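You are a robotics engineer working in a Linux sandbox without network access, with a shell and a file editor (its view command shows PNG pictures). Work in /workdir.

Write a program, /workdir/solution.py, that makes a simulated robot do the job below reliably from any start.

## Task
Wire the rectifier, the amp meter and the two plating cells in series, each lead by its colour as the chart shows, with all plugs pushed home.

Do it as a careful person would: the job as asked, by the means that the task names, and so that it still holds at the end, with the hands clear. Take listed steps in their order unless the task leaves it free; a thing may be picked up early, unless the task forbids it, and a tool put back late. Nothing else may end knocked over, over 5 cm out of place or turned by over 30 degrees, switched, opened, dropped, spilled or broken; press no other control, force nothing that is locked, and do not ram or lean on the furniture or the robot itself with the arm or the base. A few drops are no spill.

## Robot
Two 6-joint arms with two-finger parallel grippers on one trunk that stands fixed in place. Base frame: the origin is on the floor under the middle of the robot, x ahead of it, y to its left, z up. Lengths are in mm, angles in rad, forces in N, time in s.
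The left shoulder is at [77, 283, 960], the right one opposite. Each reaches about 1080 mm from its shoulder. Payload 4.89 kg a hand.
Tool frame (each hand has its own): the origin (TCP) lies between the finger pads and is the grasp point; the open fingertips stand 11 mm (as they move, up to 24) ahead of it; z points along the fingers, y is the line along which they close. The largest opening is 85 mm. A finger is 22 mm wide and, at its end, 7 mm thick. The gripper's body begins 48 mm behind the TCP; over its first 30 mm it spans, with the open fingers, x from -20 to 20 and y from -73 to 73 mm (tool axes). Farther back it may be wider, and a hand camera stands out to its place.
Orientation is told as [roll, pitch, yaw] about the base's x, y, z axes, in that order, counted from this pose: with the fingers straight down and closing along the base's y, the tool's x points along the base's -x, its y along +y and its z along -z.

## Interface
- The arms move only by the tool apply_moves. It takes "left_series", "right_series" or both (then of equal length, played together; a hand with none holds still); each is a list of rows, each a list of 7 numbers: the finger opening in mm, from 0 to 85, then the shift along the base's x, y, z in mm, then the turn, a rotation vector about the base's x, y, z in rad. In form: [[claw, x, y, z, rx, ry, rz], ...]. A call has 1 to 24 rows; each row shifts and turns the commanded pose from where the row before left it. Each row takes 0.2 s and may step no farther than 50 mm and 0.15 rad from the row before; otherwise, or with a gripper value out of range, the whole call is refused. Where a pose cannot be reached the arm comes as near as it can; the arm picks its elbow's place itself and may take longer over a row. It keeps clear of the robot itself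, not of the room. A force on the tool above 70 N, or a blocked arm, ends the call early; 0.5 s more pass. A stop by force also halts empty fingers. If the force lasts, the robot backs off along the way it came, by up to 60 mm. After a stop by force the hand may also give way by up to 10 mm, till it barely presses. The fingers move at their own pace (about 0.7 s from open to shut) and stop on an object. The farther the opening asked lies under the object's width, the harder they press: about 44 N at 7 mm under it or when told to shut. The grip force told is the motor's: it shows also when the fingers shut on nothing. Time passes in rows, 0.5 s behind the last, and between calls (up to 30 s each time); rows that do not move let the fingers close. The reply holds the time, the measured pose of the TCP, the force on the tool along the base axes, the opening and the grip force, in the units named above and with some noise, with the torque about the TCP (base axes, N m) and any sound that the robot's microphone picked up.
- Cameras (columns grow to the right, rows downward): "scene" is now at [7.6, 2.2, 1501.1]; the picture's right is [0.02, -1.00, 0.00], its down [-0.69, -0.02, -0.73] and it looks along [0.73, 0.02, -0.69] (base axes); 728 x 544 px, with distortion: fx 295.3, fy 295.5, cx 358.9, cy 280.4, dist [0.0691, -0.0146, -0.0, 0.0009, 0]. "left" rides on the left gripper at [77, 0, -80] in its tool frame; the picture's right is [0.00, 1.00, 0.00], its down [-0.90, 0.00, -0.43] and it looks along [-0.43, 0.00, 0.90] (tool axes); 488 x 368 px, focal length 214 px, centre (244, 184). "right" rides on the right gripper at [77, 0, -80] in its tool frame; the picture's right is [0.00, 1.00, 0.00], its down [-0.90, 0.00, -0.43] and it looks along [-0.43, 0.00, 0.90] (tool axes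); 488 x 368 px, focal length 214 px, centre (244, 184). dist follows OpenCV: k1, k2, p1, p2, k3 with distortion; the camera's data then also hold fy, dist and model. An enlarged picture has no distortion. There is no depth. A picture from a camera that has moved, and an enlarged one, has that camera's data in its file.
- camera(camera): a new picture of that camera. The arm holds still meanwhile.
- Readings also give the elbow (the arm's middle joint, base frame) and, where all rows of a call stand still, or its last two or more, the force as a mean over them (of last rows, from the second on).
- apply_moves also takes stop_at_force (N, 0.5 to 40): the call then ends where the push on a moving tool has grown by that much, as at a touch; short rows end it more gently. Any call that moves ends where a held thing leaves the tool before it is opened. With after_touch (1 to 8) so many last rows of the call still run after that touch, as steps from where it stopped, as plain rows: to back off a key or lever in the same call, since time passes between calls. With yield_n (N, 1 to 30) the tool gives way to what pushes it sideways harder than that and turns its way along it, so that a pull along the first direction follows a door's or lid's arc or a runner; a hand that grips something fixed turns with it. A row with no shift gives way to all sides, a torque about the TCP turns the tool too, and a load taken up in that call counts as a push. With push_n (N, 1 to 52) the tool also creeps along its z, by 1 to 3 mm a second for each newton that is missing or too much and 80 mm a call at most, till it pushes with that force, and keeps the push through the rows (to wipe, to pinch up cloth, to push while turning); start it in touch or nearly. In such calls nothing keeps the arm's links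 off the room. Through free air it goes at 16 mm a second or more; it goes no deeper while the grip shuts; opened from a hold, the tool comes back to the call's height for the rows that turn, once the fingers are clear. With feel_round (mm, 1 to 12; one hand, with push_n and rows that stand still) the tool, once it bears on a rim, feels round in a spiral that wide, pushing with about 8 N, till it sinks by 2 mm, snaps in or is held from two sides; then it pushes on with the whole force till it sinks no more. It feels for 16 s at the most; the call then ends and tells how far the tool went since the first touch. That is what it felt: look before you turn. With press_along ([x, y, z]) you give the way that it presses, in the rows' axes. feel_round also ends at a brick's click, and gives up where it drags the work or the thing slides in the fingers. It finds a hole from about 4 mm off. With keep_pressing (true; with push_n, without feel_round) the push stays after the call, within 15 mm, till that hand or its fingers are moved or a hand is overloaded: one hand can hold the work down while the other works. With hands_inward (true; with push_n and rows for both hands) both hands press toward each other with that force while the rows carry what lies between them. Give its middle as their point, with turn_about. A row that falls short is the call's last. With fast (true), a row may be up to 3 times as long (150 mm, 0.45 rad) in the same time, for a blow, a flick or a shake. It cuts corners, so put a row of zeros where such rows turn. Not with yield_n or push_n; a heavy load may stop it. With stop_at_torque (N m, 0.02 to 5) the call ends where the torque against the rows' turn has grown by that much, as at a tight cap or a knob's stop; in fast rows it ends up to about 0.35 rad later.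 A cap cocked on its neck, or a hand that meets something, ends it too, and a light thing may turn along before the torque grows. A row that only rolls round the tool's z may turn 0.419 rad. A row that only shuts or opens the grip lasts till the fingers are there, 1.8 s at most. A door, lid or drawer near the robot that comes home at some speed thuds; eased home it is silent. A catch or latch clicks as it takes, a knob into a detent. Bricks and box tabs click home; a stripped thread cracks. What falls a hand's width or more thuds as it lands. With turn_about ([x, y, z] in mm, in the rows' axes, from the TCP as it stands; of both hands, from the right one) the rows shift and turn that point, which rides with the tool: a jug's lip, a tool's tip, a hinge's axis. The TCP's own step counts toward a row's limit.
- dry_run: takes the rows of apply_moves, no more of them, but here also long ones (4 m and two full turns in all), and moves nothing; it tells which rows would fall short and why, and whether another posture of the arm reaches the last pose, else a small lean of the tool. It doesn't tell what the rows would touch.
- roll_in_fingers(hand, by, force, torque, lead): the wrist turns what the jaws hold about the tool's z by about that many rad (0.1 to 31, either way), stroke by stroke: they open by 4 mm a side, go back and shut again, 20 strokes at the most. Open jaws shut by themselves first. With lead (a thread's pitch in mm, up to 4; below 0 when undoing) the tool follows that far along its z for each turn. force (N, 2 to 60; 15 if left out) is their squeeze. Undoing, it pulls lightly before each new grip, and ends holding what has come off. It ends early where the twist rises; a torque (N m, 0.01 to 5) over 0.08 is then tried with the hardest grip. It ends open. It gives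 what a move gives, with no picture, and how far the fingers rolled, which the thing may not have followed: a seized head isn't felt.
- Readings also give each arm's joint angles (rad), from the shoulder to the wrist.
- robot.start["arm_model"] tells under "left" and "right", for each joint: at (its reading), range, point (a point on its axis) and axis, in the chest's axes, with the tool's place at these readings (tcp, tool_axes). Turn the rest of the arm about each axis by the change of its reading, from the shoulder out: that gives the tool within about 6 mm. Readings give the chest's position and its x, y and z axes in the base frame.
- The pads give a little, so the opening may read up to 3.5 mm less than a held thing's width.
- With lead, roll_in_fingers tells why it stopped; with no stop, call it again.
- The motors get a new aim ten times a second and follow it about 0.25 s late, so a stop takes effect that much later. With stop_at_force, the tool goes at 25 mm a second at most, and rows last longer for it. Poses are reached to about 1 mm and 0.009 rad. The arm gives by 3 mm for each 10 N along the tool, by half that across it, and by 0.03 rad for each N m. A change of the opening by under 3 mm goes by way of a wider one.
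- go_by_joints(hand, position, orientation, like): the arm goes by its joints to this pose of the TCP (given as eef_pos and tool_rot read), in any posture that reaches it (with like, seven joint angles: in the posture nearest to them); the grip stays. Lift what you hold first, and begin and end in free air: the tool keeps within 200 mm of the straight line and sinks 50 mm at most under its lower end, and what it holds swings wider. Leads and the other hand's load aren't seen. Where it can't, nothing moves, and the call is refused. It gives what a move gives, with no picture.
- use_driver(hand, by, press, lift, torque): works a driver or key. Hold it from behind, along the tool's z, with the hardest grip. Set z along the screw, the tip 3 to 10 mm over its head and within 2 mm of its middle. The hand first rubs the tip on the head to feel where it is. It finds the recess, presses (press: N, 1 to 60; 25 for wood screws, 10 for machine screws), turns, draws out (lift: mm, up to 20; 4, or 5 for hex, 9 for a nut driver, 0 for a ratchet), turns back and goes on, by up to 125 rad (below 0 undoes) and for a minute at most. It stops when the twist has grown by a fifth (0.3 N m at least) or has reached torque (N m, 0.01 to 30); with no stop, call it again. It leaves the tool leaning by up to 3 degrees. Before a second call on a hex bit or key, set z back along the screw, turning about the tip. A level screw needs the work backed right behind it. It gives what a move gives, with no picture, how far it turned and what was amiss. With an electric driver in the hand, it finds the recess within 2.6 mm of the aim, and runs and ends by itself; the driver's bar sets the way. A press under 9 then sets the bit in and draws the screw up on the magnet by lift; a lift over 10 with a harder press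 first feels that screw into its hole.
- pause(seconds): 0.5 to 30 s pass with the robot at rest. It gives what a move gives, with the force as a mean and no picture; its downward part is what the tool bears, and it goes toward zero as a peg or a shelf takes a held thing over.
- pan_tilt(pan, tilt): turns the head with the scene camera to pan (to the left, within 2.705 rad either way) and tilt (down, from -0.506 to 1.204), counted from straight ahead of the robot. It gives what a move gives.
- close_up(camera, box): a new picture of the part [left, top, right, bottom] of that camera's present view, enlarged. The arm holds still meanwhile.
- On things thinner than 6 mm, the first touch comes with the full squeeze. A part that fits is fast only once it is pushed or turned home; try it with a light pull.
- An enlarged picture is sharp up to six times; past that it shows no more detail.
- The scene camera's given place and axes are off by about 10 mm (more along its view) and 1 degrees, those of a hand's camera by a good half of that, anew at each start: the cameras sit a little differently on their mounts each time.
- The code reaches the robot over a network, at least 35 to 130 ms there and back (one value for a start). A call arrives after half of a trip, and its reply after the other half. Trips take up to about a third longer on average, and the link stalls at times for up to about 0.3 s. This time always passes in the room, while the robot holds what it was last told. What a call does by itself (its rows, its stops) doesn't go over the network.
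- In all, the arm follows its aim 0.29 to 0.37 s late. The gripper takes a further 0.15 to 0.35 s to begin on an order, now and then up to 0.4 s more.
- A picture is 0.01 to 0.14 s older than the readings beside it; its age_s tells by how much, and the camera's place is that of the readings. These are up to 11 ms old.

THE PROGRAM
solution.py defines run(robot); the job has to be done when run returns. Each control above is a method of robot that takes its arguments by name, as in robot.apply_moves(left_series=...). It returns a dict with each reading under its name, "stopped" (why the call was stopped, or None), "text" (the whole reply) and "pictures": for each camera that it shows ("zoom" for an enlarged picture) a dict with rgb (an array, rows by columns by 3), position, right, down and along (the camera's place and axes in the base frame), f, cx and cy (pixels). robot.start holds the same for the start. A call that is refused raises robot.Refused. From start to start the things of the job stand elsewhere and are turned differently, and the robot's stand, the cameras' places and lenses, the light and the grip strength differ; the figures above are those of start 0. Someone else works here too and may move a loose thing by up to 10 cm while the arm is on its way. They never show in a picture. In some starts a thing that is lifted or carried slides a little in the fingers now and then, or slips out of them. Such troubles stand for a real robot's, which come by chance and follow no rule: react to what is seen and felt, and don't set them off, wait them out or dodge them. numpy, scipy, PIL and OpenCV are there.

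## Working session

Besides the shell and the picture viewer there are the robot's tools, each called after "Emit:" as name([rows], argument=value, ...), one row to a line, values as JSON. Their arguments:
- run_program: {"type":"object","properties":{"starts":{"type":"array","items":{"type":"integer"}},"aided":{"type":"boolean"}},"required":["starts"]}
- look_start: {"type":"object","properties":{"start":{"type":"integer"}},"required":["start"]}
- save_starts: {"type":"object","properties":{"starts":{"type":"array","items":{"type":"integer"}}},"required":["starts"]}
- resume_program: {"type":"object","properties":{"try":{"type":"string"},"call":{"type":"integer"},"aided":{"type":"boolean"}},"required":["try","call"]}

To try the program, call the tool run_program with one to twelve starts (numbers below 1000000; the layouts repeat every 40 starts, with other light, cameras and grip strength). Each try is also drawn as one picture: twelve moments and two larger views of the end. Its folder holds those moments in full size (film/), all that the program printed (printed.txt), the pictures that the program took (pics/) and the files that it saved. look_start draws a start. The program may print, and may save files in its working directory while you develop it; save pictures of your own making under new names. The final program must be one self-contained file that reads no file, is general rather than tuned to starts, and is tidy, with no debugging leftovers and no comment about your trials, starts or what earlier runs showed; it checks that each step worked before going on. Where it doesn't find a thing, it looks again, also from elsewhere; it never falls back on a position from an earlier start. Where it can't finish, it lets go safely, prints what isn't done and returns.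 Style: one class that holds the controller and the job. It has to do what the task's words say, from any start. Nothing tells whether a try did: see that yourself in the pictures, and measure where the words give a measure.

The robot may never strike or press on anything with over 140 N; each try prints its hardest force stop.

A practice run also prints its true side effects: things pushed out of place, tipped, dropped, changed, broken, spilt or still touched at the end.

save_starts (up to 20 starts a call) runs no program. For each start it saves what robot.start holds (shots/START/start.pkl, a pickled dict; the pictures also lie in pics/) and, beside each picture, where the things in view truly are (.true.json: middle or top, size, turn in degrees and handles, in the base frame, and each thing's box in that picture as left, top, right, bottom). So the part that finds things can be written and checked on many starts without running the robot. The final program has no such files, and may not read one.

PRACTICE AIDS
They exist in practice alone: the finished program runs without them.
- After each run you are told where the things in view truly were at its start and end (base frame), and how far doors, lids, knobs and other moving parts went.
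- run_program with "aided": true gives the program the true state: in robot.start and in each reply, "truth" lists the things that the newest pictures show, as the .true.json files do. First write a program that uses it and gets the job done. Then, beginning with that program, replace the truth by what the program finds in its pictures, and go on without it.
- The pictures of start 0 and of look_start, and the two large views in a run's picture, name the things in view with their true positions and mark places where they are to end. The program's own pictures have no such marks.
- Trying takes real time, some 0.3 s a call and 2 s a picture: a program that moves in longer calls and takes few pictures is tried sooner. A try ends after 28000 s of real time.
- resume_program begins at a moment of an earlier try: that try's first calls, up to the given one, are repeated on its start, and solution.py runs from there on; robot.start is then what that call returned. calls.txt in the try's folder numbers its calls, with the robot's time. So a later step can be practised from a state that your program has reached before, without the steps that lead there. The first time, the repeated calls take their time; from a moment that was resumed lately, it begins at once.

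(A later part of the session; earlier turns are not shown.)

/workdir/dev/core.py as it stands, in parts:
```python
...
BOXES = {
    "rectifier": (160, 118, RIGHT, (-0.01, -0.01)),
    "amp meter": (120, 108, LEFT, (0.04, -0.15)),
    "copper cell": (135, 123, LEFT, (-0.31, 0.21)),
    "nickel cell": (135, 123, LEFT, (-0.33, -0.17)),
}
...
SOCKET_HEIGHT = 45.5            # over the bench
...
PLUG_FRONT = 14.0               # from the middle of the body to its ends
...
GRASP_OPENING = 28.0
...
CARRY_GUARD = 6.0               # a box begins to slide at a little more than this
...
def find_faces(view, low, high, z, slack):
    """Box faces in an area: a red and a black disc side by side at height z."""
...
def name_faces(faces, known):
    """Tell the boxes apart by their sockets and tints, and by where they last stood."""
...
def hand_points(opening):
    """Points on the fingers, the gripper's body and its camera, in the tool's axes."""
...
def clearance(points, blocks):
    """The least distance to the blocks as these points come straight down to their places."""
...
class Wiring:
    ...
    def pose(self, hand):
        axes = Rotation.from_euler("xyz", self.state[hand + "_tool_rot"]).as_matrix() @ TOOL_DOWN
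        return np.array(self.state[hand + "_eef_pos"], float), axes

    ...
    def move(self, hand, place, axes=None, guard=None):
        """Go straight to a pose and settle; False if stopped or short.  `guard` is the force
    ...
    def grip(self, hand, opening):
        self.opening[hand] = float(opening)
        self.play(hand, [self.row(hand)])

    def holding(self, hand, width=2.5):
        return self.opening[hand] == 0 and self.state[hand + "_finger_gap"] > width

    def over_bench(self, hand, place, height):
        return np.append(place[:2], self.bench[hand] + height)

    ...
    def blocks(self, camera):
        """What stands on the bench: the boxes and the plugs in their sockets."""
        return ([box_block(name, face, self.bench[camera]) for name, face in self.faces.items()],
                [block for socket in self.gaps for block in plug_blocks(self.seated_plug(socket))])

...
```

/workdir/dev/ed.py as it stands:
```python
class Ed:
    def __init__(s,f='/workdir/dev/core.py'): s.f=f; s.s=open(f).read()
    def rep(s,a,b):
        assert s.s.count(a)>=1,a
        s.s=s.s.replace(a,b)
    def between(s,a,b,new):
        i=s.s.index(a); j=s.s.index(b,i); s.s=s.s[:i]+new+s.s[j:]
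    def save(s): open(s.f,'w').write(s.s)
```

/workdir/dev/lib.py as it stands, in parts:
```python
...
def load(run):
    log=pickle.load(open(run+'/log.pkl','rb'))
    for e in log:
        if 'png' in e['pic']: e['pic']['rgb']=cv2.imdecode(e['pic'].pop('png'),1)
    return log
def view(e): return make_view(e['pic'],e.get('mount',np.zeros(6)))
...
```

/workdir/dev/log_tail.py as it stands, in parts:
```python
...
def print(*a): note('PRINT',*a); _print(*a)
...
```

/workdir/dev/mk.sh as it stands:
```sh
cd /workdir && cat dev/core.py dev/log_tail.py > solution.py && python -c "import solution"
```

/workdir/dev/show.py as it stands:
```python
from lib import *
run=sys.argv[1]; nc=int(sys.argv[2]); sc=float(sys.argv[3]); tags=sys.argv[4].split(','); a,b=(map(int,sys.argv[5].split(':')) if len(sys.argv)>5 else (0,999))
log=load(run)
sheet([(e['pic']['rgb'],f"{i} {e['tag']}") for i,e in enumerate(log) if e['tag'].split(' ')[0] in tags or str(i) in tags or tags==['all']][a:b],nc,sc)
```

View /workdir/dev/g.png

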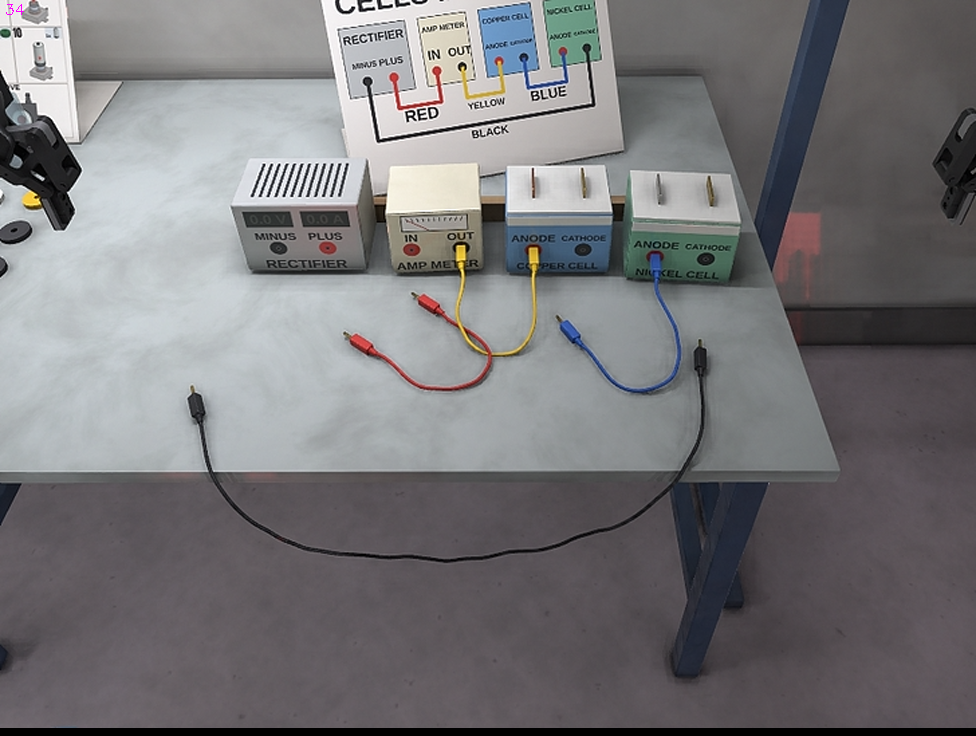

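```bash
cd /workdir/dev; cat > e_faces.py <<'E'
from lib import *
from multiprocessing import Pool
def job(r):
    out=[]
    log=load(r)
    for i,e in enumerate(log):
        if e['tag']!='survey' or 'truth' not in e['st']: continue
        v=view(e); mid=np.array([f['middle'][:2] for f in e['faces'].values()])
        # where the boxes are: the hand's next measure or the present one
        fs=find_faces(v,mid.min(0)-(130,170),mid.max(0)+(130,170),e['bench']['scene']+SOCKET_HEIGHT,4)
        named=name_faces(fs,e['faces'])
        for n in BOXES:
            if n not in named: out.append((r,i,n,None)); continue
            f=named[n]; d=np.linalg.norm(f['middle']-e['faces'][n]['middle'])
            out.append((r,i,n,(d,f['quality'],f['misfit'],np.linalg.norm(f['tint']-BOXES[n][3]),f['yaw']-e['faces'][n]['yaw'])))
    return out
if __name__=='__main__':
    R=sum(Pool(4).map(job,sorted(glob.glob(sys.argv[1]))),[])
    ok=np.array([x[3] for x in R if x[3] and x[3][0]<=8]); print(len(R),'none',sum(x[3] is None for x in R),'ok',len(ok))
    print(np.percentile(ok,[1,5,25,50,75,95,99],axis=0))
    for x in R:
        if x[3] and x[3][0]>8: print(x[:3],np.round(x[3],2))
E
nproc; time python e_faces.py '../runs/02[34]_*'
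```

```text
2
824 none 43 ok 777
[[ 0.32  0.87  0.01  0.   -0.02]
 [ 0.65  0.89  0.02  0.01 -0.01]
 [ 0.93  0.9   0.09  0.02 -0.01]
 [ 1.21  0.94  0.19  0.05 -0.  ]
 [ 1.51  1.    0.32  0.07 -0.  ]
 [ 1.99  1.    0.53  0.1   0.  ]
 [ 2.28  1.    0.73  0.12  0.01]]
('../runs/024_start138', 49, 'copper cell') [20.41  0.61  2.17  0.12  0.64]
('../runs/024_start170', 62, 'copper cell') [19.56  0.62  1.47  0.05  0.59]
('../runs/024_start173', 55, 'rectifier') [20.62  0.93  0.42  0.06 -0.14]
('../runs/024_start179', 27, 'copper cell') [85.99  0.63  1.37  0.34 -0.04]
real	0m25.937s
user	0m47.058s
sys	0m2.339s
```

```bash
cd /workdir; cat > solution.py <<'E'
def run(robot):
    print('gap',robot.start['left_finger_gap'],robot.start['left_gripper_force'])
    r=robot.pause(seconds=.5); print(r['left_finger_gap'],r['left_gripper_force'])
    for k in range(3):
        r=robot.apply_moves(left_series=[[0,0,0,15,0,0,0],[0,0,0,0,0,0,0]]); print(r['left_finger_gap'],r['left_gripper_force'],r['left_contact_force'],[t['centre'] for t in r['truth'] if t['name']=='black plug'])
    robot.camera(camera='left')
    r=robot.apply_moves(left_series=[[0,0,0,-20,0,0,0],[0,0,0,-20,0,0,0]])
    r=robot.apply_moves(left_series=[[20,0,0,0,0,0,0]])
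    r=robot.apply_moves(left_series=[[20,0,0,30,0,0,0]]*3)
    for k in range(3):
        r=robot.apply_moves(left_series=[[0,0,0,0,0,0,0]],right_series=[[0,0,0,0,0,0,0]]); print('empty',r['left_finger_gap'],r['right_finger_gap'],r['left_gripper_force'])
E
```

```text
(no output)
```

Emit:
resume_program(try="024_start138", call=352, aided=true)

```text
start 138: the program ran to its end; ended at 623 s after 11 calls; force stops 0; side effects: none; picture: runs/025_start138/film.png
truly, at the start (base frame, mm): red lead middle [687.0, 193.0, 745.0]; red plug middle [786.0, 216.0, 746.0], turned -105.0 degrees; red plug middle [761.0, 124.0, 746.0], turned -105.0 degrees; yellow lead middle [696.0, -68.0, 744.0]; yellow plug middle [744.0, 22.0, 746.0], turned -55.0 degrees; yellow plug middle [797.0, -57.0, 746.0], turned -57.0 degrees; blue lead middle [654.0, -191.0, 744.0]; blue plug middle [755.0, -185.0, 746.0], turned -114.0 degrees; blue plug middle [716.0, -272.0, 746.0], turned -113.0 degrees; black lead middle [717.0, 62.0, 743.0]; black plug middle [905.0, 338.0, 746.0], turned -98.0 degrees; black plug middle [817.0, -256.0, 746.0], turned -99.0 degrees; rectifier middle [929.0, 220.0, 799.0], turned -92.0 degrees
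truly, at the end (base frame, mm): red lead middle [782.0, 132.0, 774.0]; red plug middle [866.0, 190.0, 785.0], turned -92.0 degrees; red plug middle [873.0, 77.0, 785.0], turned -90.0 degrees; yellow lead middle [784.0, -34.0, 764.0]; yellow plug middle [873.0, 13.0, 785.0], turned -90.0 degrees; yellow plug middle [866.0, -81.0, 785.0], turned -85.0 degrees; blue lead middle [781.0, -198.0, 774.0]; blue plug middle [871.0, -144.0, 785.0], turned -86.0 degrees; blue plug middle [867.0, -250.0, 785.0], turned -89.0 degrees; black lead middle [742.0, 66.0, 743.0]; black plug middle [903.0, 339.0, 746.0], turned -99.0 degrees; black plug middle [817.0, -256.0, 746.0], turned -98.0 degrees; rectifier middle [929.0, 220.0, 799.0], turned -92.0 degrees; amp meter middle [936.0, 45.0, 794.0], turned -90.0 degrees; carbon pad middle [890.0, 645.0, 744.0], turned -90.0 degrees; carbon pad middle [965.0, 645.0, 744.0], turned -90.0 degrees
gap 2.6 42.7
2.6 43.0
2.6 42.9 [0.2, -0.6, -0.2] [[905.0, 338.0, 759.0], [817.0, -256.0, 746.0]]
2.6 43.1 [-0.1, -0.7, -0.5] [[904.0, 339.0, 774.0], [817.0, -256.0, 746.0]]
2.6 43.0 [-0.2, 0.2, -0.2] [[904.0, 340.0, 789.0], [817.0, -256.0, 746.0]]
empty 0.0 0.1 35.5
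empty 0.0 0.1 34.7
empty 0.0 0.1 34.6
```

```bash
cd /workdir/dev && python - <<'E'
from ed import Ed
e=Ed()
e.rep('''PLUG_DIAGONAL = 16.9
''','''PLUG_DIAGONAL = 16.9
CABLE_GAP = 1.0                 # the least that the fingers read when they hold a cable
''')
e.rep('"width": 10 if back < PLUG_FRONT else 2.5,','"width": 10 if back < PLUG_FRONT else CABLE_GAP,')
e.rep('def holding(self, hand, width=2.5):','def holding(self, hand, width=CABLE_GAP):')
e.rep('''        if self.holding(hand):
            self.grip(hand, max(GRASP_OPENING, self.state[hand + "_finger_gap"] + 10))
''','''        if self.opening[hand] == 0:
            self.grip(hand, self.state[hand + "_finger_gap"] + 16)
''')
e.rep('''                if np.linalg.norm(face["middle"] - self.faces[name]["middle"]) > 8:
''','''                if face["quality"] > 0.8 and np.linalg.norm(face["middle"] - self.faces[name]["middle"]) > 8:
''')
e.save()
E
diff core_v4.py core.py
cd ..; for s in 173 139 170; do echo == $s; grep -v '^    d ' runs/024_start$s/trace.txt | cut -c1-220 | grep -v seated.*gap | grep -B7 -A5 -E 'STOP|askew'; done
```

```text
41a42
> CABLE_GAP = 1.0                 # the least that the fingers read when they hold a cable
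705c706
<                            "way": way, "width": 10 if back < PLUG_FRONT else 2.5, "room": room,
---
>                            "way": way, "width": 10 if back < PLUG_FRONT else CABLE_GAP, "room": room,
799c800
<     def holding(self, hand, width=2.5):
---
>     def holding(self, hand, width=CABLE_GAP):
971c972
<                 if np.linalg.norm(face["middle"] - self.faces[name]["middle"]) > 8:
---
>                 if face["quality"] > 0.8 and np.linalg.norm(face["middle"] - self.faces[name]["middle"]) > 8:
1141c1142,1145
<             self.move(hand, self.over_bench(hand, inside - 150 * ahead(yaw), 33), guard=SNAG_GUARD)
---
>             for _ in range(10):
>                 if (self.move(hand, self.over_bench(hand, inside - 125 * ahead(yaw), 33), guard=CARRY_GUARD - 1)
>                         or np.linalg.norm(self.load(hand)[0]) > SNAG_GUARD):
>                     break
1195,1196c1199,1200
<         if self.holding(hand):
<             self.grip(hand, max(GRASP_OPENING, self.state[hand + "_finger_gap"] + 10))
---
>         if self.opening[hand] == 0:
>             self.grip(hand, self.state[hand + "_finger_gap"] + 16)
== 173
  held red gap 11.9 at [-0.9  -1.81 23.12] ang [0.1 2.1 1.3] q 0.90
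  call 259 heard: snap
survey pic 48 [('red', 0.91), ('blu', 0.87), ('blu', 0.86)] seated 5
serve ('amp meter', 1) red call 276 pic 49 (array([732.,  76., 747.]), array([-23.,   0.,   9.]), {'opening': 28.0, 'fit': True, 'way': 0, 'cost': 0.0}, -38)
  reach way 0 open 28.0 score 0.9 overhang -32
  held red gap 12.3 at [-1.11 -1.73 23.62] ang [0.2 2.5 0.9] q 0.84
  call 310 heard: snap
  STOP call 317 ['play', 'play', 'move', 'withdraw', 'rise'] stopped in row 1 (left hand): the force on the tool changed by as much as was asked; the c
  STOP call 319 ['play', 'play', 'move', 'withdraw', 'rise'] stopped in row 1 (left hand): the force on the tool changed by as much as was asked; the c
survey pic 55 [('blu', 0.87), ('blu', 0.86)] seated 6
serve ('nickel cell', 1) blue call 329 pic 56 (array([ 676., -221.,  747.]), array([ 3.,  0., -3.]), {'opening': 28.0, 'fit': True, 'way': 0, 'cost': 0.0}, 18)
  reach way 0 open 28.0 score 0.88 overhang -15
  held blue gap 12.0 at [-0.08 -0.39 23.71] ang [-0.1  1.2 -0.7] q 0.83
  call 362 heard: snap
== 139
  reach way 0 open 28.0 score 0.89 overhang -999
  held yellow gap 11.9 at [-0.97  0.19 22.42] ang [ 0.7 -1.  -0.8] q 0.79
  call 64 heard: snap
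survey pic 20 [('red', 0.89), ('red', 0.87), ('yel', 0.87), ('blu', 0.86), ('blu', 0.83), ('bla', 0.91), ('bla', 0.9)] seated 1
serve ('copper cell', 1) yellow call 80 pic 21 (array([675., -14., 746.]), array([-20.,   0.,   3.]), {'opening': 28.0, 'fit': True, 'way': 0, 'cost': 0.0}, -38)
  reach way 0 open 28.0 score 0.89 overhang -999
  held yellow gap 12.3 at [-2.06 -0.23 23.04] ang [ 0.  14.4 -1.5] q 0.92
PRINT yellow lead at the copper cell: the plug sits askew in the fingers
survey pic 27 [('red', 0.89), ('red', 0.88), ('yel', 0.88), ('blu', 0.85), ('blu', 0.84), ('bla', 0.9), ('bla', 0.9)] seated 1
serve ('copper cell', 1) yellow call 108 pic 28 (array([672., -45., 747.]), array([-28.,   0.,   7.]), {'opening': 28.0, 'fit': True, 'way': 0, 'cost': 0.0}, -26)
  reach way 0 open 28.0 score 0.87 overhang -999
  held yellow gap 12.0 at [-1.25 -0.23 24.71] ang [ 0.5  2.2 -0.9] q 0.89
  call 139 heard: snap
== 170
serve ('rectifier', 1) black call 318 pic 56 (array([618., 346., 746.]), array([17.,  0.,  1.]), {'opening': 28.0, 'fit': True, 'way': 0, 'cost': 0.0}, 15)
  reach way 0 open 28.0 score 0.92 overhang -80
  held black gap 11.8 at [-1.06  0.99 24.3 ] ang [-0.4  1.4 -2.9] q 0.87
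  call 349 heard: snap
survey pic 62 [('bla', 0.83)] seated 7
serve ('nickel cell', -1) black call 366 pic 63 (array([ 661., -128.,  748.]), array([-13.,   0., -36.]), {'opening': 28.0, 'fit': True, 'way': 0, 'cost': 0.0}, 16)
  reach way 0 open 28.0 score 0.85 overhang 7
  STOP call 373 ['play', 'play', 'move', '<genexpr>', 'reach_in'] stopped in row 3 (right hand): the force on the tool changed by as much as was asked; the 
PRINT black lead at the nickel cell: the fingers met something over the plug
survey pic 66 [('bla', 0.82)] seated 7
serve ('nickel cell', -1) black call 382 pic 67 (array([ 662., -129.,  748.]), array([-11.,   0., -28.]), {'opening': 28.0, 'fit': True, 'way': 1, 'cost': 3.0}, 31)
  reach way 1 open 28.0 score 0.87 overhang 7
  UNDER 7 aside [0. 0. 0.] call 390 pic 68
```

```bash
cd /workdir/dev; python show.py ../runs/024_start173 4 0.75 48,49,50,51,52,53,54,55; sed -n 308,324p ../runs/024_start173/calls.txt; ls ../runs/024_start173 ../runs/024_start173/film; python - <<'E'
from lib import *
log=load('../runs/024_start173')
for i in range(41,57):
    e=log[i]; print(i,e['tag'],e['n'],[(t['name'],t['centre'],t['yaw']) for t in e['st']['truth'] if t['name'] in('red plug','rectifier','amp meter')])
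E
```

```text
308 517.5 s apply_moves
309 518.8 s apply_moves
310 520.1 s apply_moves
311 521.3 s apply_moves
312 522.6 s apply_moves
313 523.9 s apply_moves
314 525.1 s apply_moves
315 526.4 s apply_moves
316 527.7 s apply_moves
317 528.8 s apply_moves
318 530.3 s apply_moves
319 531.4 s apply_moves
320 535.0 s apply_moves
321 535.9 s apply_moves
322 543.1 s apply_moves
323 544.5 s apply_moves
324 545.6 s apply_moves
../runs/024_start173:
calls.txt
film
film.png
log.pkl
pics
printed.txt
solution.py
trace.txt

../runs/024_start173/film:
00_0s.png
01_18s.png
02_63s.png
03_89s.png
04_134s.png
05_170s.png
06_237s.png
07_295s.png
08_407s.png
09_510s.png
10_674s.png
11_746s.png
41 survey 229 [('red plug', [757.0, 171.0, 746.0], -108.0), ('red plug', [727.0, 80.0, 746.0], -108.0)]
42 hover 232 [('red plug', [757.0, 171.0, 746.0], -108.0), ('red plug', [727.0, 80.0, 746.0], -108.0), ('rectifier', [859.0, 205.0, 799.0], -92.0), ('amp meter', [863.0, 36.0, 794.0], -94.0)]
43 see_closer 234 [('red plug', [757.0, 171.0, 746.0], -108.0), ('red plug', [727.0, 80.0, 746.0], -108.0), ('rectifier', [859.0, 205.0, 799.0], -92.0), ('amp meter', [863.0, 36.0, 794.0], -94.0)]
44 see_box 241 [('red plug', [761.0, 205.0, 848.0], -91.0), ('red plug', [726.0, 76.0, 748.0], -125.0), ('rectifier', [859.0, 205.0, 799.0], -92.0), ('amp meter', [863.0, 36.0, 794.0], -94.0)]
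45 see_held 243 [('red plug', [728.0, 204.0, 805.0], -91.0), ('red plug', [727.0, 82.0, 747.0], -111.0), ('rectifier', [859.0, 205.0, 799.0], -92.0), ('amp meter', [863.0, 36.0, 794.0], -94.0)]
46 see_box 272 [('red plug', [796.0, 174.0, 785.0], -91.0), ('red plug', [734.0, 75.0, 746.0], -112.0), ('rectifier', [859.0, 205.0, 799.0], -92.0), ('amp meter', [863.0, 36.0, 794.0], -94.0)]
47 inspect 274 [('red plug', [796.0, 174.0, 785.0], -91.0), ('red plug', [734.0, 75.0, 746.0], -112.0), ('rectifier', [859.0, 205.0, 799.0], -92.0), ('amp meter', [863.0, 36.0, 794.0], -94.0)]
48 survey 276 [('red plug', [796.0, 174.0, 785.0], -91.0), ('red plug', [734.0, 75.0, 746.0], -112.0)]
49 hover 279 [('red plug', [796.0, 174.0, 785.0], -91.0), ('red plug', [734.0, 75.0, 746.0], -112.0), ('amp meter', [863.0, 36.0, 794.0], -94.0), ('rectifier', [859.0, 205.0, 799.0], -92.0)]
50 see_closer 281 [('red plug', [796.0, 174.0, 785.0], -91.0), ('red plug', [734.0, 75.0, 746.0], -112.0), ('amp meter', [863.0, 36.0, 794.0], -94.0), ('rectifier', [859.0, 205.0, 799.0], -92.0)]
51 see_box 288 [('red plug', [796.0, 174.0, 785.0], -91.0), ('red plug', [767.0, 42.0, 849.0], -95.0), ('amp meter', [863.0, 36.0, 794.0], -94.0), ('rectifier', [859.0, 205.0, 799.0], -92.0)]
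52 see_held 290 [('red plug', [796.0, 174.0, 785.0], -91.0), ('red plug', [734.0, 45.0, 805.0], -95.0), ('amp meter', [863.0, 36.0, 794.0], -94.0), ('rectifier', [859.0, 205.0, 799.0], -92.0)]
53 see_box 325 [('red plug', [791.0, 197.0, 785.0], -99.0), ('red plug', [813.0, 76.0, 785.0], -97.0), ('amp meter', [871.0, 36.0, 794.0], -98.0), ('rectifier', [857.0, 219.0, 799.0], -99.0)]
54 inspect 327 [('red plug', [791.0, 197.0, 785.0], -99.0), ('red plug', [813.0, 76.0, 785.0], -97.0), ('amp meter', [871.0, 36.0, 794.0], -98.0), ('rectifier', [857.0, 219.0, 799.0], -99.0)]
55 survey 329 [('red plug', [791.0, 197.0, 785.0], -99.0), ('red plug', [813.0, 76.0, 785.0], -97.0)]
56 hover 332 [('red plug', [791.0, 197.0, 785.0], -99.0), ('red plug', [813.0, 76.0, 785.0], -97.0), ('amp meter', [871.0, 36.0, 794.0], -98.0)]
```

View /workdir/dev/g.png

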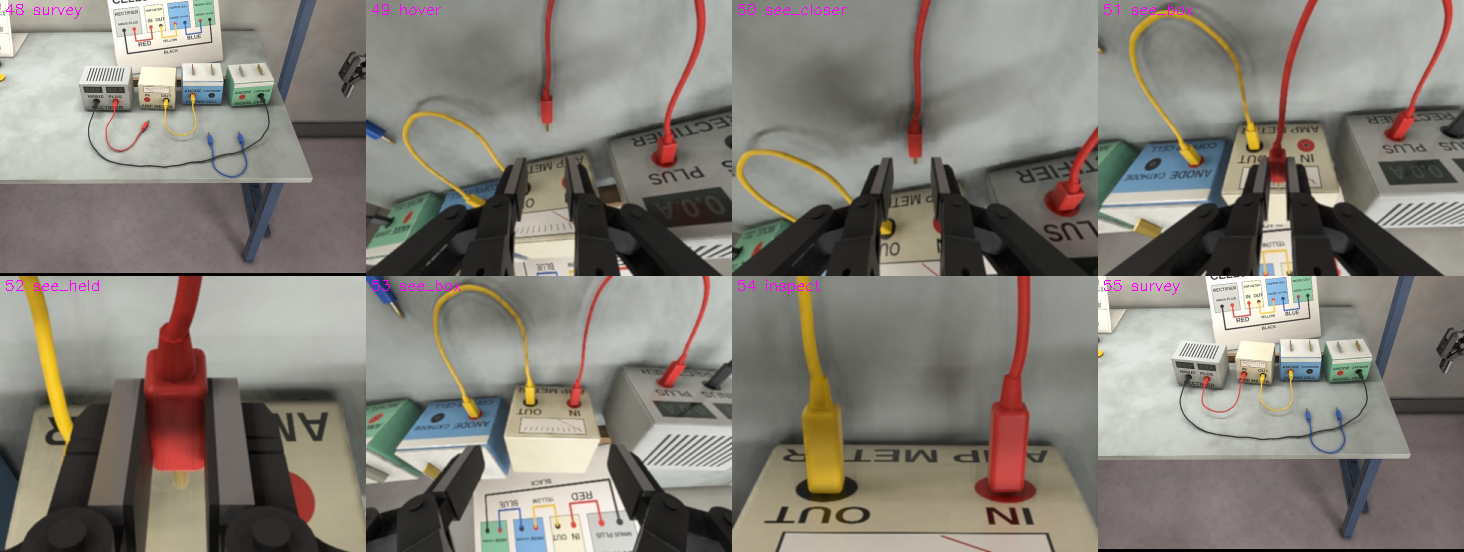

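```bash
cd /workdir; awk '/serve \(.amp meter., 1\) red/,/survey pic 55/' runs/024_start173/trace.txt | cut -c1-200; cat > solution.py <<'E'
import numpy as np, cv2
def run(robot):
    pics=[]
    def say(t,r):
        p=robot.camera(camera='left'); pics.append(p['pictures']['left']['rgb'])
        print(t,r['left_eef_pos'],r['left_tool_rot'],r['left_finger_gap'],r['left_contact_force'],r['left_moment'],r.get('stopped'),[(t['name'],t['centre'],t['yaw']) for t in p['truth'] if t['name'] in('red plug','rectifier','amp meter')])
    say('start',robot.start)
    g=0 if robot.start['left_finger_gap']<20 else 28
    say('pause',robot.pause(seconds=.5))
    say('open',robot.apply_moves(left_series=[[28,0,0,0,0,0,0]]))
    for k in range(5):
        say('up',robot.apply_moves(left_series=[[28,0,0,5,0,0,0],[28,0,0,0,0,0,0]]))
    cv2.imwrite('sheet.png',np.vstack([np.hstack(pics[:4]),np.hstack(pics[4:8])])[...,::-1])
E
```

```text
serve ('amp meter', 1) red call 276 pic 49 (array([732.,  76., 747.]), array([-23.,   0.,   9.]), {'opening': 28.0, 'fit': True, 'way': 0, 'cost': 0.0}, -38)
  reach way 0 open 28.0 score 0.9 overhang -32
  held red gap 12.3 at [-1.11 -1.73 23.62] ang [0.2 2.5 0.9] q 0.84
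    d  -3.6 off -1.1  0.3 push   0.4 side [-0.  -0.4  0.1] bend [ -1. -16.  54.] 
    d  -1.9 off -0.3  0.3 push  -0.7 side [0.  0.1 0.6] bend [-1. -8. 37.] 
    d   0.3 off -1.0  0.2 push  -0.4 side [-0.  -0.5  1.3] bend [ 3. 38. 43.] 
    d   3.6 off -0.4  0.1 push   1.3 side [0.  0.2 0.1] bend [ -2. -18.  37.] 
    d   5.5 off -0.1 -0.4 push   1.3 side [-0.  -0.5 -0.1] bend [ 1.  9. 38.] 
    d   6.9 off -0.3 -0.5 push   4.3 side [ 0.   0.1 -0.4] bend [ 4. 48. 55.] 
    d   8.6 off -0.0 -0.3 push   3.1 side [-0.1 -0.7 -1.3] bend [ 2. 22. 47.] 
    d   9.1 off -0.3 -0.3 push   2.3 side [ 0.   0.2 -1.6] bend [ 2. 26.  8.] 
    d  11.2 off -0.3 -0.5 push   8.2 side [0.2 2.5 1.6] bend [ 1.  6. 38.] 
    d  12.0 off  0.0 -0.2 push  10.1 side [0.  0.4 1.7] bend [ -2. -26.  76.] 
    d  13.2 off  0.5 -0.4 push   9.1 side [ 0.1  1.5 -0. ] bend [ -5. -58.  61.] 
    d  14.8 off  1.5 -0.5 push   9.1 side [0.3 3.6 0.6] bend [ 1.  8. 24.] 
    d  15.6 off  2.0 -0.3 push  10.2 side [0.3 3.3 0.7] bend [ -6. -83.  54.] 
    d  17.5 off  2.1 -0.3 push   9.5 side [0.3 4.6 0.4] bend [ -3. -44.  13.] 
    d  18.8 off  2.8 -0.2 push  10.8 side [0.3 4.7 1.1] bend [ -1. -26. -77.] 
    d  20.5 off  3.2 -0.4 push  10.7 side [0.4 5.  0.7] bend [ -2. -34. -48.] 
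  call 310 heard: snap
    d  23.7 off  2.9 -0.3 push   7.0 side [ 0.2  2.6 -0.8] bend [ -3. -51. -66.] SNAP
    d  24.6 off  2.9 -0.5 push   6.9 side [0.3 3.5 0.4] bend [  1.   1. -68.] SNAP
    d  26.4 off  3.4 -0.4 push   7.0 side [ 0.3  3.2 -1. ] bend [ -60.  -64. -176.] SNAP
  STOP call 317 ['play', 'play', 'move', 'withdraw', 'rise'] stopped in row 1 (left hand): the force on the tool changed by as much as was asked; the c
  STOP call 319 ['play', 'play', 'move', 'withdraw', 'rise'] stopped in row 1 (left hand): the force on the tool changed by as much as was asked; the c
  seated red gap 0.4
  seated yellow gap -0.2
survey pic 55 [('blu', 0.87), ('blu', 0.86)] seated 6
```

Emit:
resume_program(try="024_start173", call=315, aided=true)

```text
start 173: the program ran to its end; ended at 535 s after 15 calls; force stops 0; side effects: none; picture: runs/026_start173/film.png
truly, at the start (base frame, mm): red lead middle [658.0, 154.0, 743.0]; red plug middle [757.0, 171.0, 746.0], turned -108.0 degrees; red plug middle [727.0, 80.0, 746.0], turned -108.0 degrees; yellow lead middle [585.0, -27.0, 743.0]; yellow plug middle [674.0, 23.0, 746.0], turned -89.0 degrees; yellow plug middle [676.0, -73.0, 746.0], turned -89.0 degrees; blue lead middle [588.0, -177.0, 743.0]; blue plug middle [675.0, -127.0, 746.0], turned -88.0 degrees; blue plug middle [679.0, -222.0, 746.0], turned -88.0 degrees; black lead middle [544.0, 29.0, 691.0]; black plug middle [679.0, 318.0, 748.0], turned -76.0 degrees; black plug middle [677.0, -268.0, 748.0], turned -108.0 degrees; rectifier middle [859.0, 205.0, 799.0], turned -92.0 degrees
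truly, at the end (base frame, mm): red lead middle [717.0, 126.0, 774.0]; red plug middle [797.0, 174.0, 785.0], turned -91.0 degrees; red plug middle [813.0, 76.0, 785.0], turned -97.0 degrees; yellow lead middle [726.0, -34.0, 772.0]; yellow plug middle [805.0, 13.0, 785.0], turned -99.0 degrees; yellow plug middle [823.0, -81.0, 785.0], turned -90.0 degrees; blue lead middle [588.0, -177.0, 743.0]; blue plug middle [675.0, -127.0, 746.0], turned -88.0 degrees; blue plug middle [679.0, -222.0, 746.0], turned -88.0 degrees; black lead middle [641.0, -28.0, 755.0]; black plug middle [798.0, 238.0, 785.0], turned -91.0 degrees; black plug middle [820.0, -311.0, 785.0], turned -84.0 degrees; amp meter middle [871.0, 36.0, 794.0], turned -98.0 degrees; rectifier middle [860.0, 205.0, 799.0], turned -91.0 degrees; copper cell middle [885.0, -113.0, 801.0], turned -90.0 degrees; wiring chart middle [1141.0, 6.0, 873.0], turned -77.0 degrees
start [803.5, 76.4, 808.4] [0.0, -0.314, -0.098] 12.0 [-0.5, 0.7, -1.0] [0.04, 0.02, -0.09] None [('red plug', [796.0, 174.0, 785.0], -91.0), ('red plug', [813.0, 76.0, 785.0], -96.0), ('amp meter', [871.0, 36.0, 794.0], -98.0), ('rectifier', [859.0, 205.0, 799.0], -92.0)]
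pause [803.5, 76.4, 808.4] [0.002, -0.314, -0.098] 12.0 [-0.5, -0.1, -0.7] [0.02, -0.03, -0.06] None [('red plug', [796.0, 174.0, 785.0], -91.0), ('red plug', [813.0, 76.0, 785.0], -96.0), ('amp meter', [871.0, 36.0, 794.0], -98.0), ('rectifier', [859.0, 205.0, 799.0], -92.0)]
open [803.0, 75.4, 808.3] [0.002, -0.316, -0.096] 27.7 [-1.5, -2.2, -1.2] [0.07, -0.07, 0.05] None [('red plug', [796.0, 174.0, 785.0], -91.0), ('red plug', [813.0, 76.0, 785.0], -97.0), ('amp meter', [871.0, 36.0, 794.0], -98.0), ('rectifier', [859.0, 205.0, 799.0], -92.0)]
up [802.8, 75.9, 812.4] [0.0, -0.317, -0.089] 27.7 [-1.9, -2.8, -1.9] [0.0, -0.06, 0.1] None [('red plug', [796.0, 174.0, 785.0], -91.0), ('red plug', [813.0, 76.0, 785.0], -97.0), ('amp meter', [871.0, 36.0, 794.0], -98.0), ('rectifier', [859.0, 205.0, 799.0], -92.0)]
up [802.5, 76.7, 817.4] [-0.002, -0.317, -0.087] 27.7 [-3.8, -1.7, -2.0] [-0.05, -0.14, 0.18] None [('red plug', [796.0, 174.0, 785.0], -91.0), ('red plug', [813.0, 76.0, 785.0], -97.0), ('amp meter', [871.0, 36.0, 794.0], -98.0), ('rectifier', [860.0, 205.0, 799.0], -91.0)]
up [803.9, 76.9, 823.6] [0.0, -0.316, -0.093] 27.8 [0.7, -0.2, 0.6] [-0.02, -0.02, -0.04] None [('red plug', [797.0, 174.0, 785.0], -91.0), ('red plug', [813.0, 76.0, 785.0], -97.0), ('amp meter', [871.0, 36.0, 794.0], -98.0), ('rectifier', [860.0, 205.0, 799.0], -91.0)]
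up [803.6, 76.7, 828.8] [0.0, -0.316, -0.093] 27.8 [-0.4, 0.0, -0.6] [0.03, -0.01, -0.04] None [('red plug', [797.0, 174.0, 785.0], -91.0), ('red plug', [813.0, 76.0, 785.0], -97.0), ('amp meter', [871.0, 36.0, 794.0], -98.0), ('rectifier', [860.0, 205.0, 799.0], -91.0)]
up [803.5, 76.6, 833.6] [0.0, -0.316, -0.093] 27.8 [-0.3, 0.0, 0.2] [-0.01, 0.03, 0.02] None [('red plug', [797.0, 174.0, 785.0], -91.0), ('red plug', [813.0, 76.0, 785.0], -97.0), ('amp meter', [871.0, 36.0, 794.0], -98.0), ('rectifier', [860.0, 205.0, 799.0], -91.0)]
```

```bash
cd /workdir/dev && python - <<'E'
from ed import Ed
e=Ed()
e.rep('''        for back, left in ((0, 0), (0, 0), (40, -40), (40, 40), (90, -70), (90, 70)):
            spot = here + (-back, left, 0)
            self.move(hand, self.over_bench(hand, spot, 140), guard=CARRY_GUARD - 1)
            self.grip(hand, 85)
''','''        for back, left in ((0, 0), (0, 0), (25, 0), (40, -40), (40, 40), (90, -70), (90, 70)):
            spot = here + (-back, left, 0)
            self.move(hand, self.over_bench(hand, spot, 140), guard=CARRY_GUARD - 1)
            place, axes = self.pose(hand)
            if self.state["stopped"] and clearance(place + hand_points(85) @ axes.T, sum(self.blocks(hand), [])) < 10:
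                continue
            self.grip(hand, 85)
''')
e.rep('''self.grip(hand, self.state[hand + "_finger_gap"] + 16)''','''self.grip(hand, self.state[hand + "_finger_gap"] + 10)''')
e.save()
E
sh mk.sh; tail -3 ../solution.py
```

```text
        w.awkwardness=aw
    try: w.run()
    finally: save()
```

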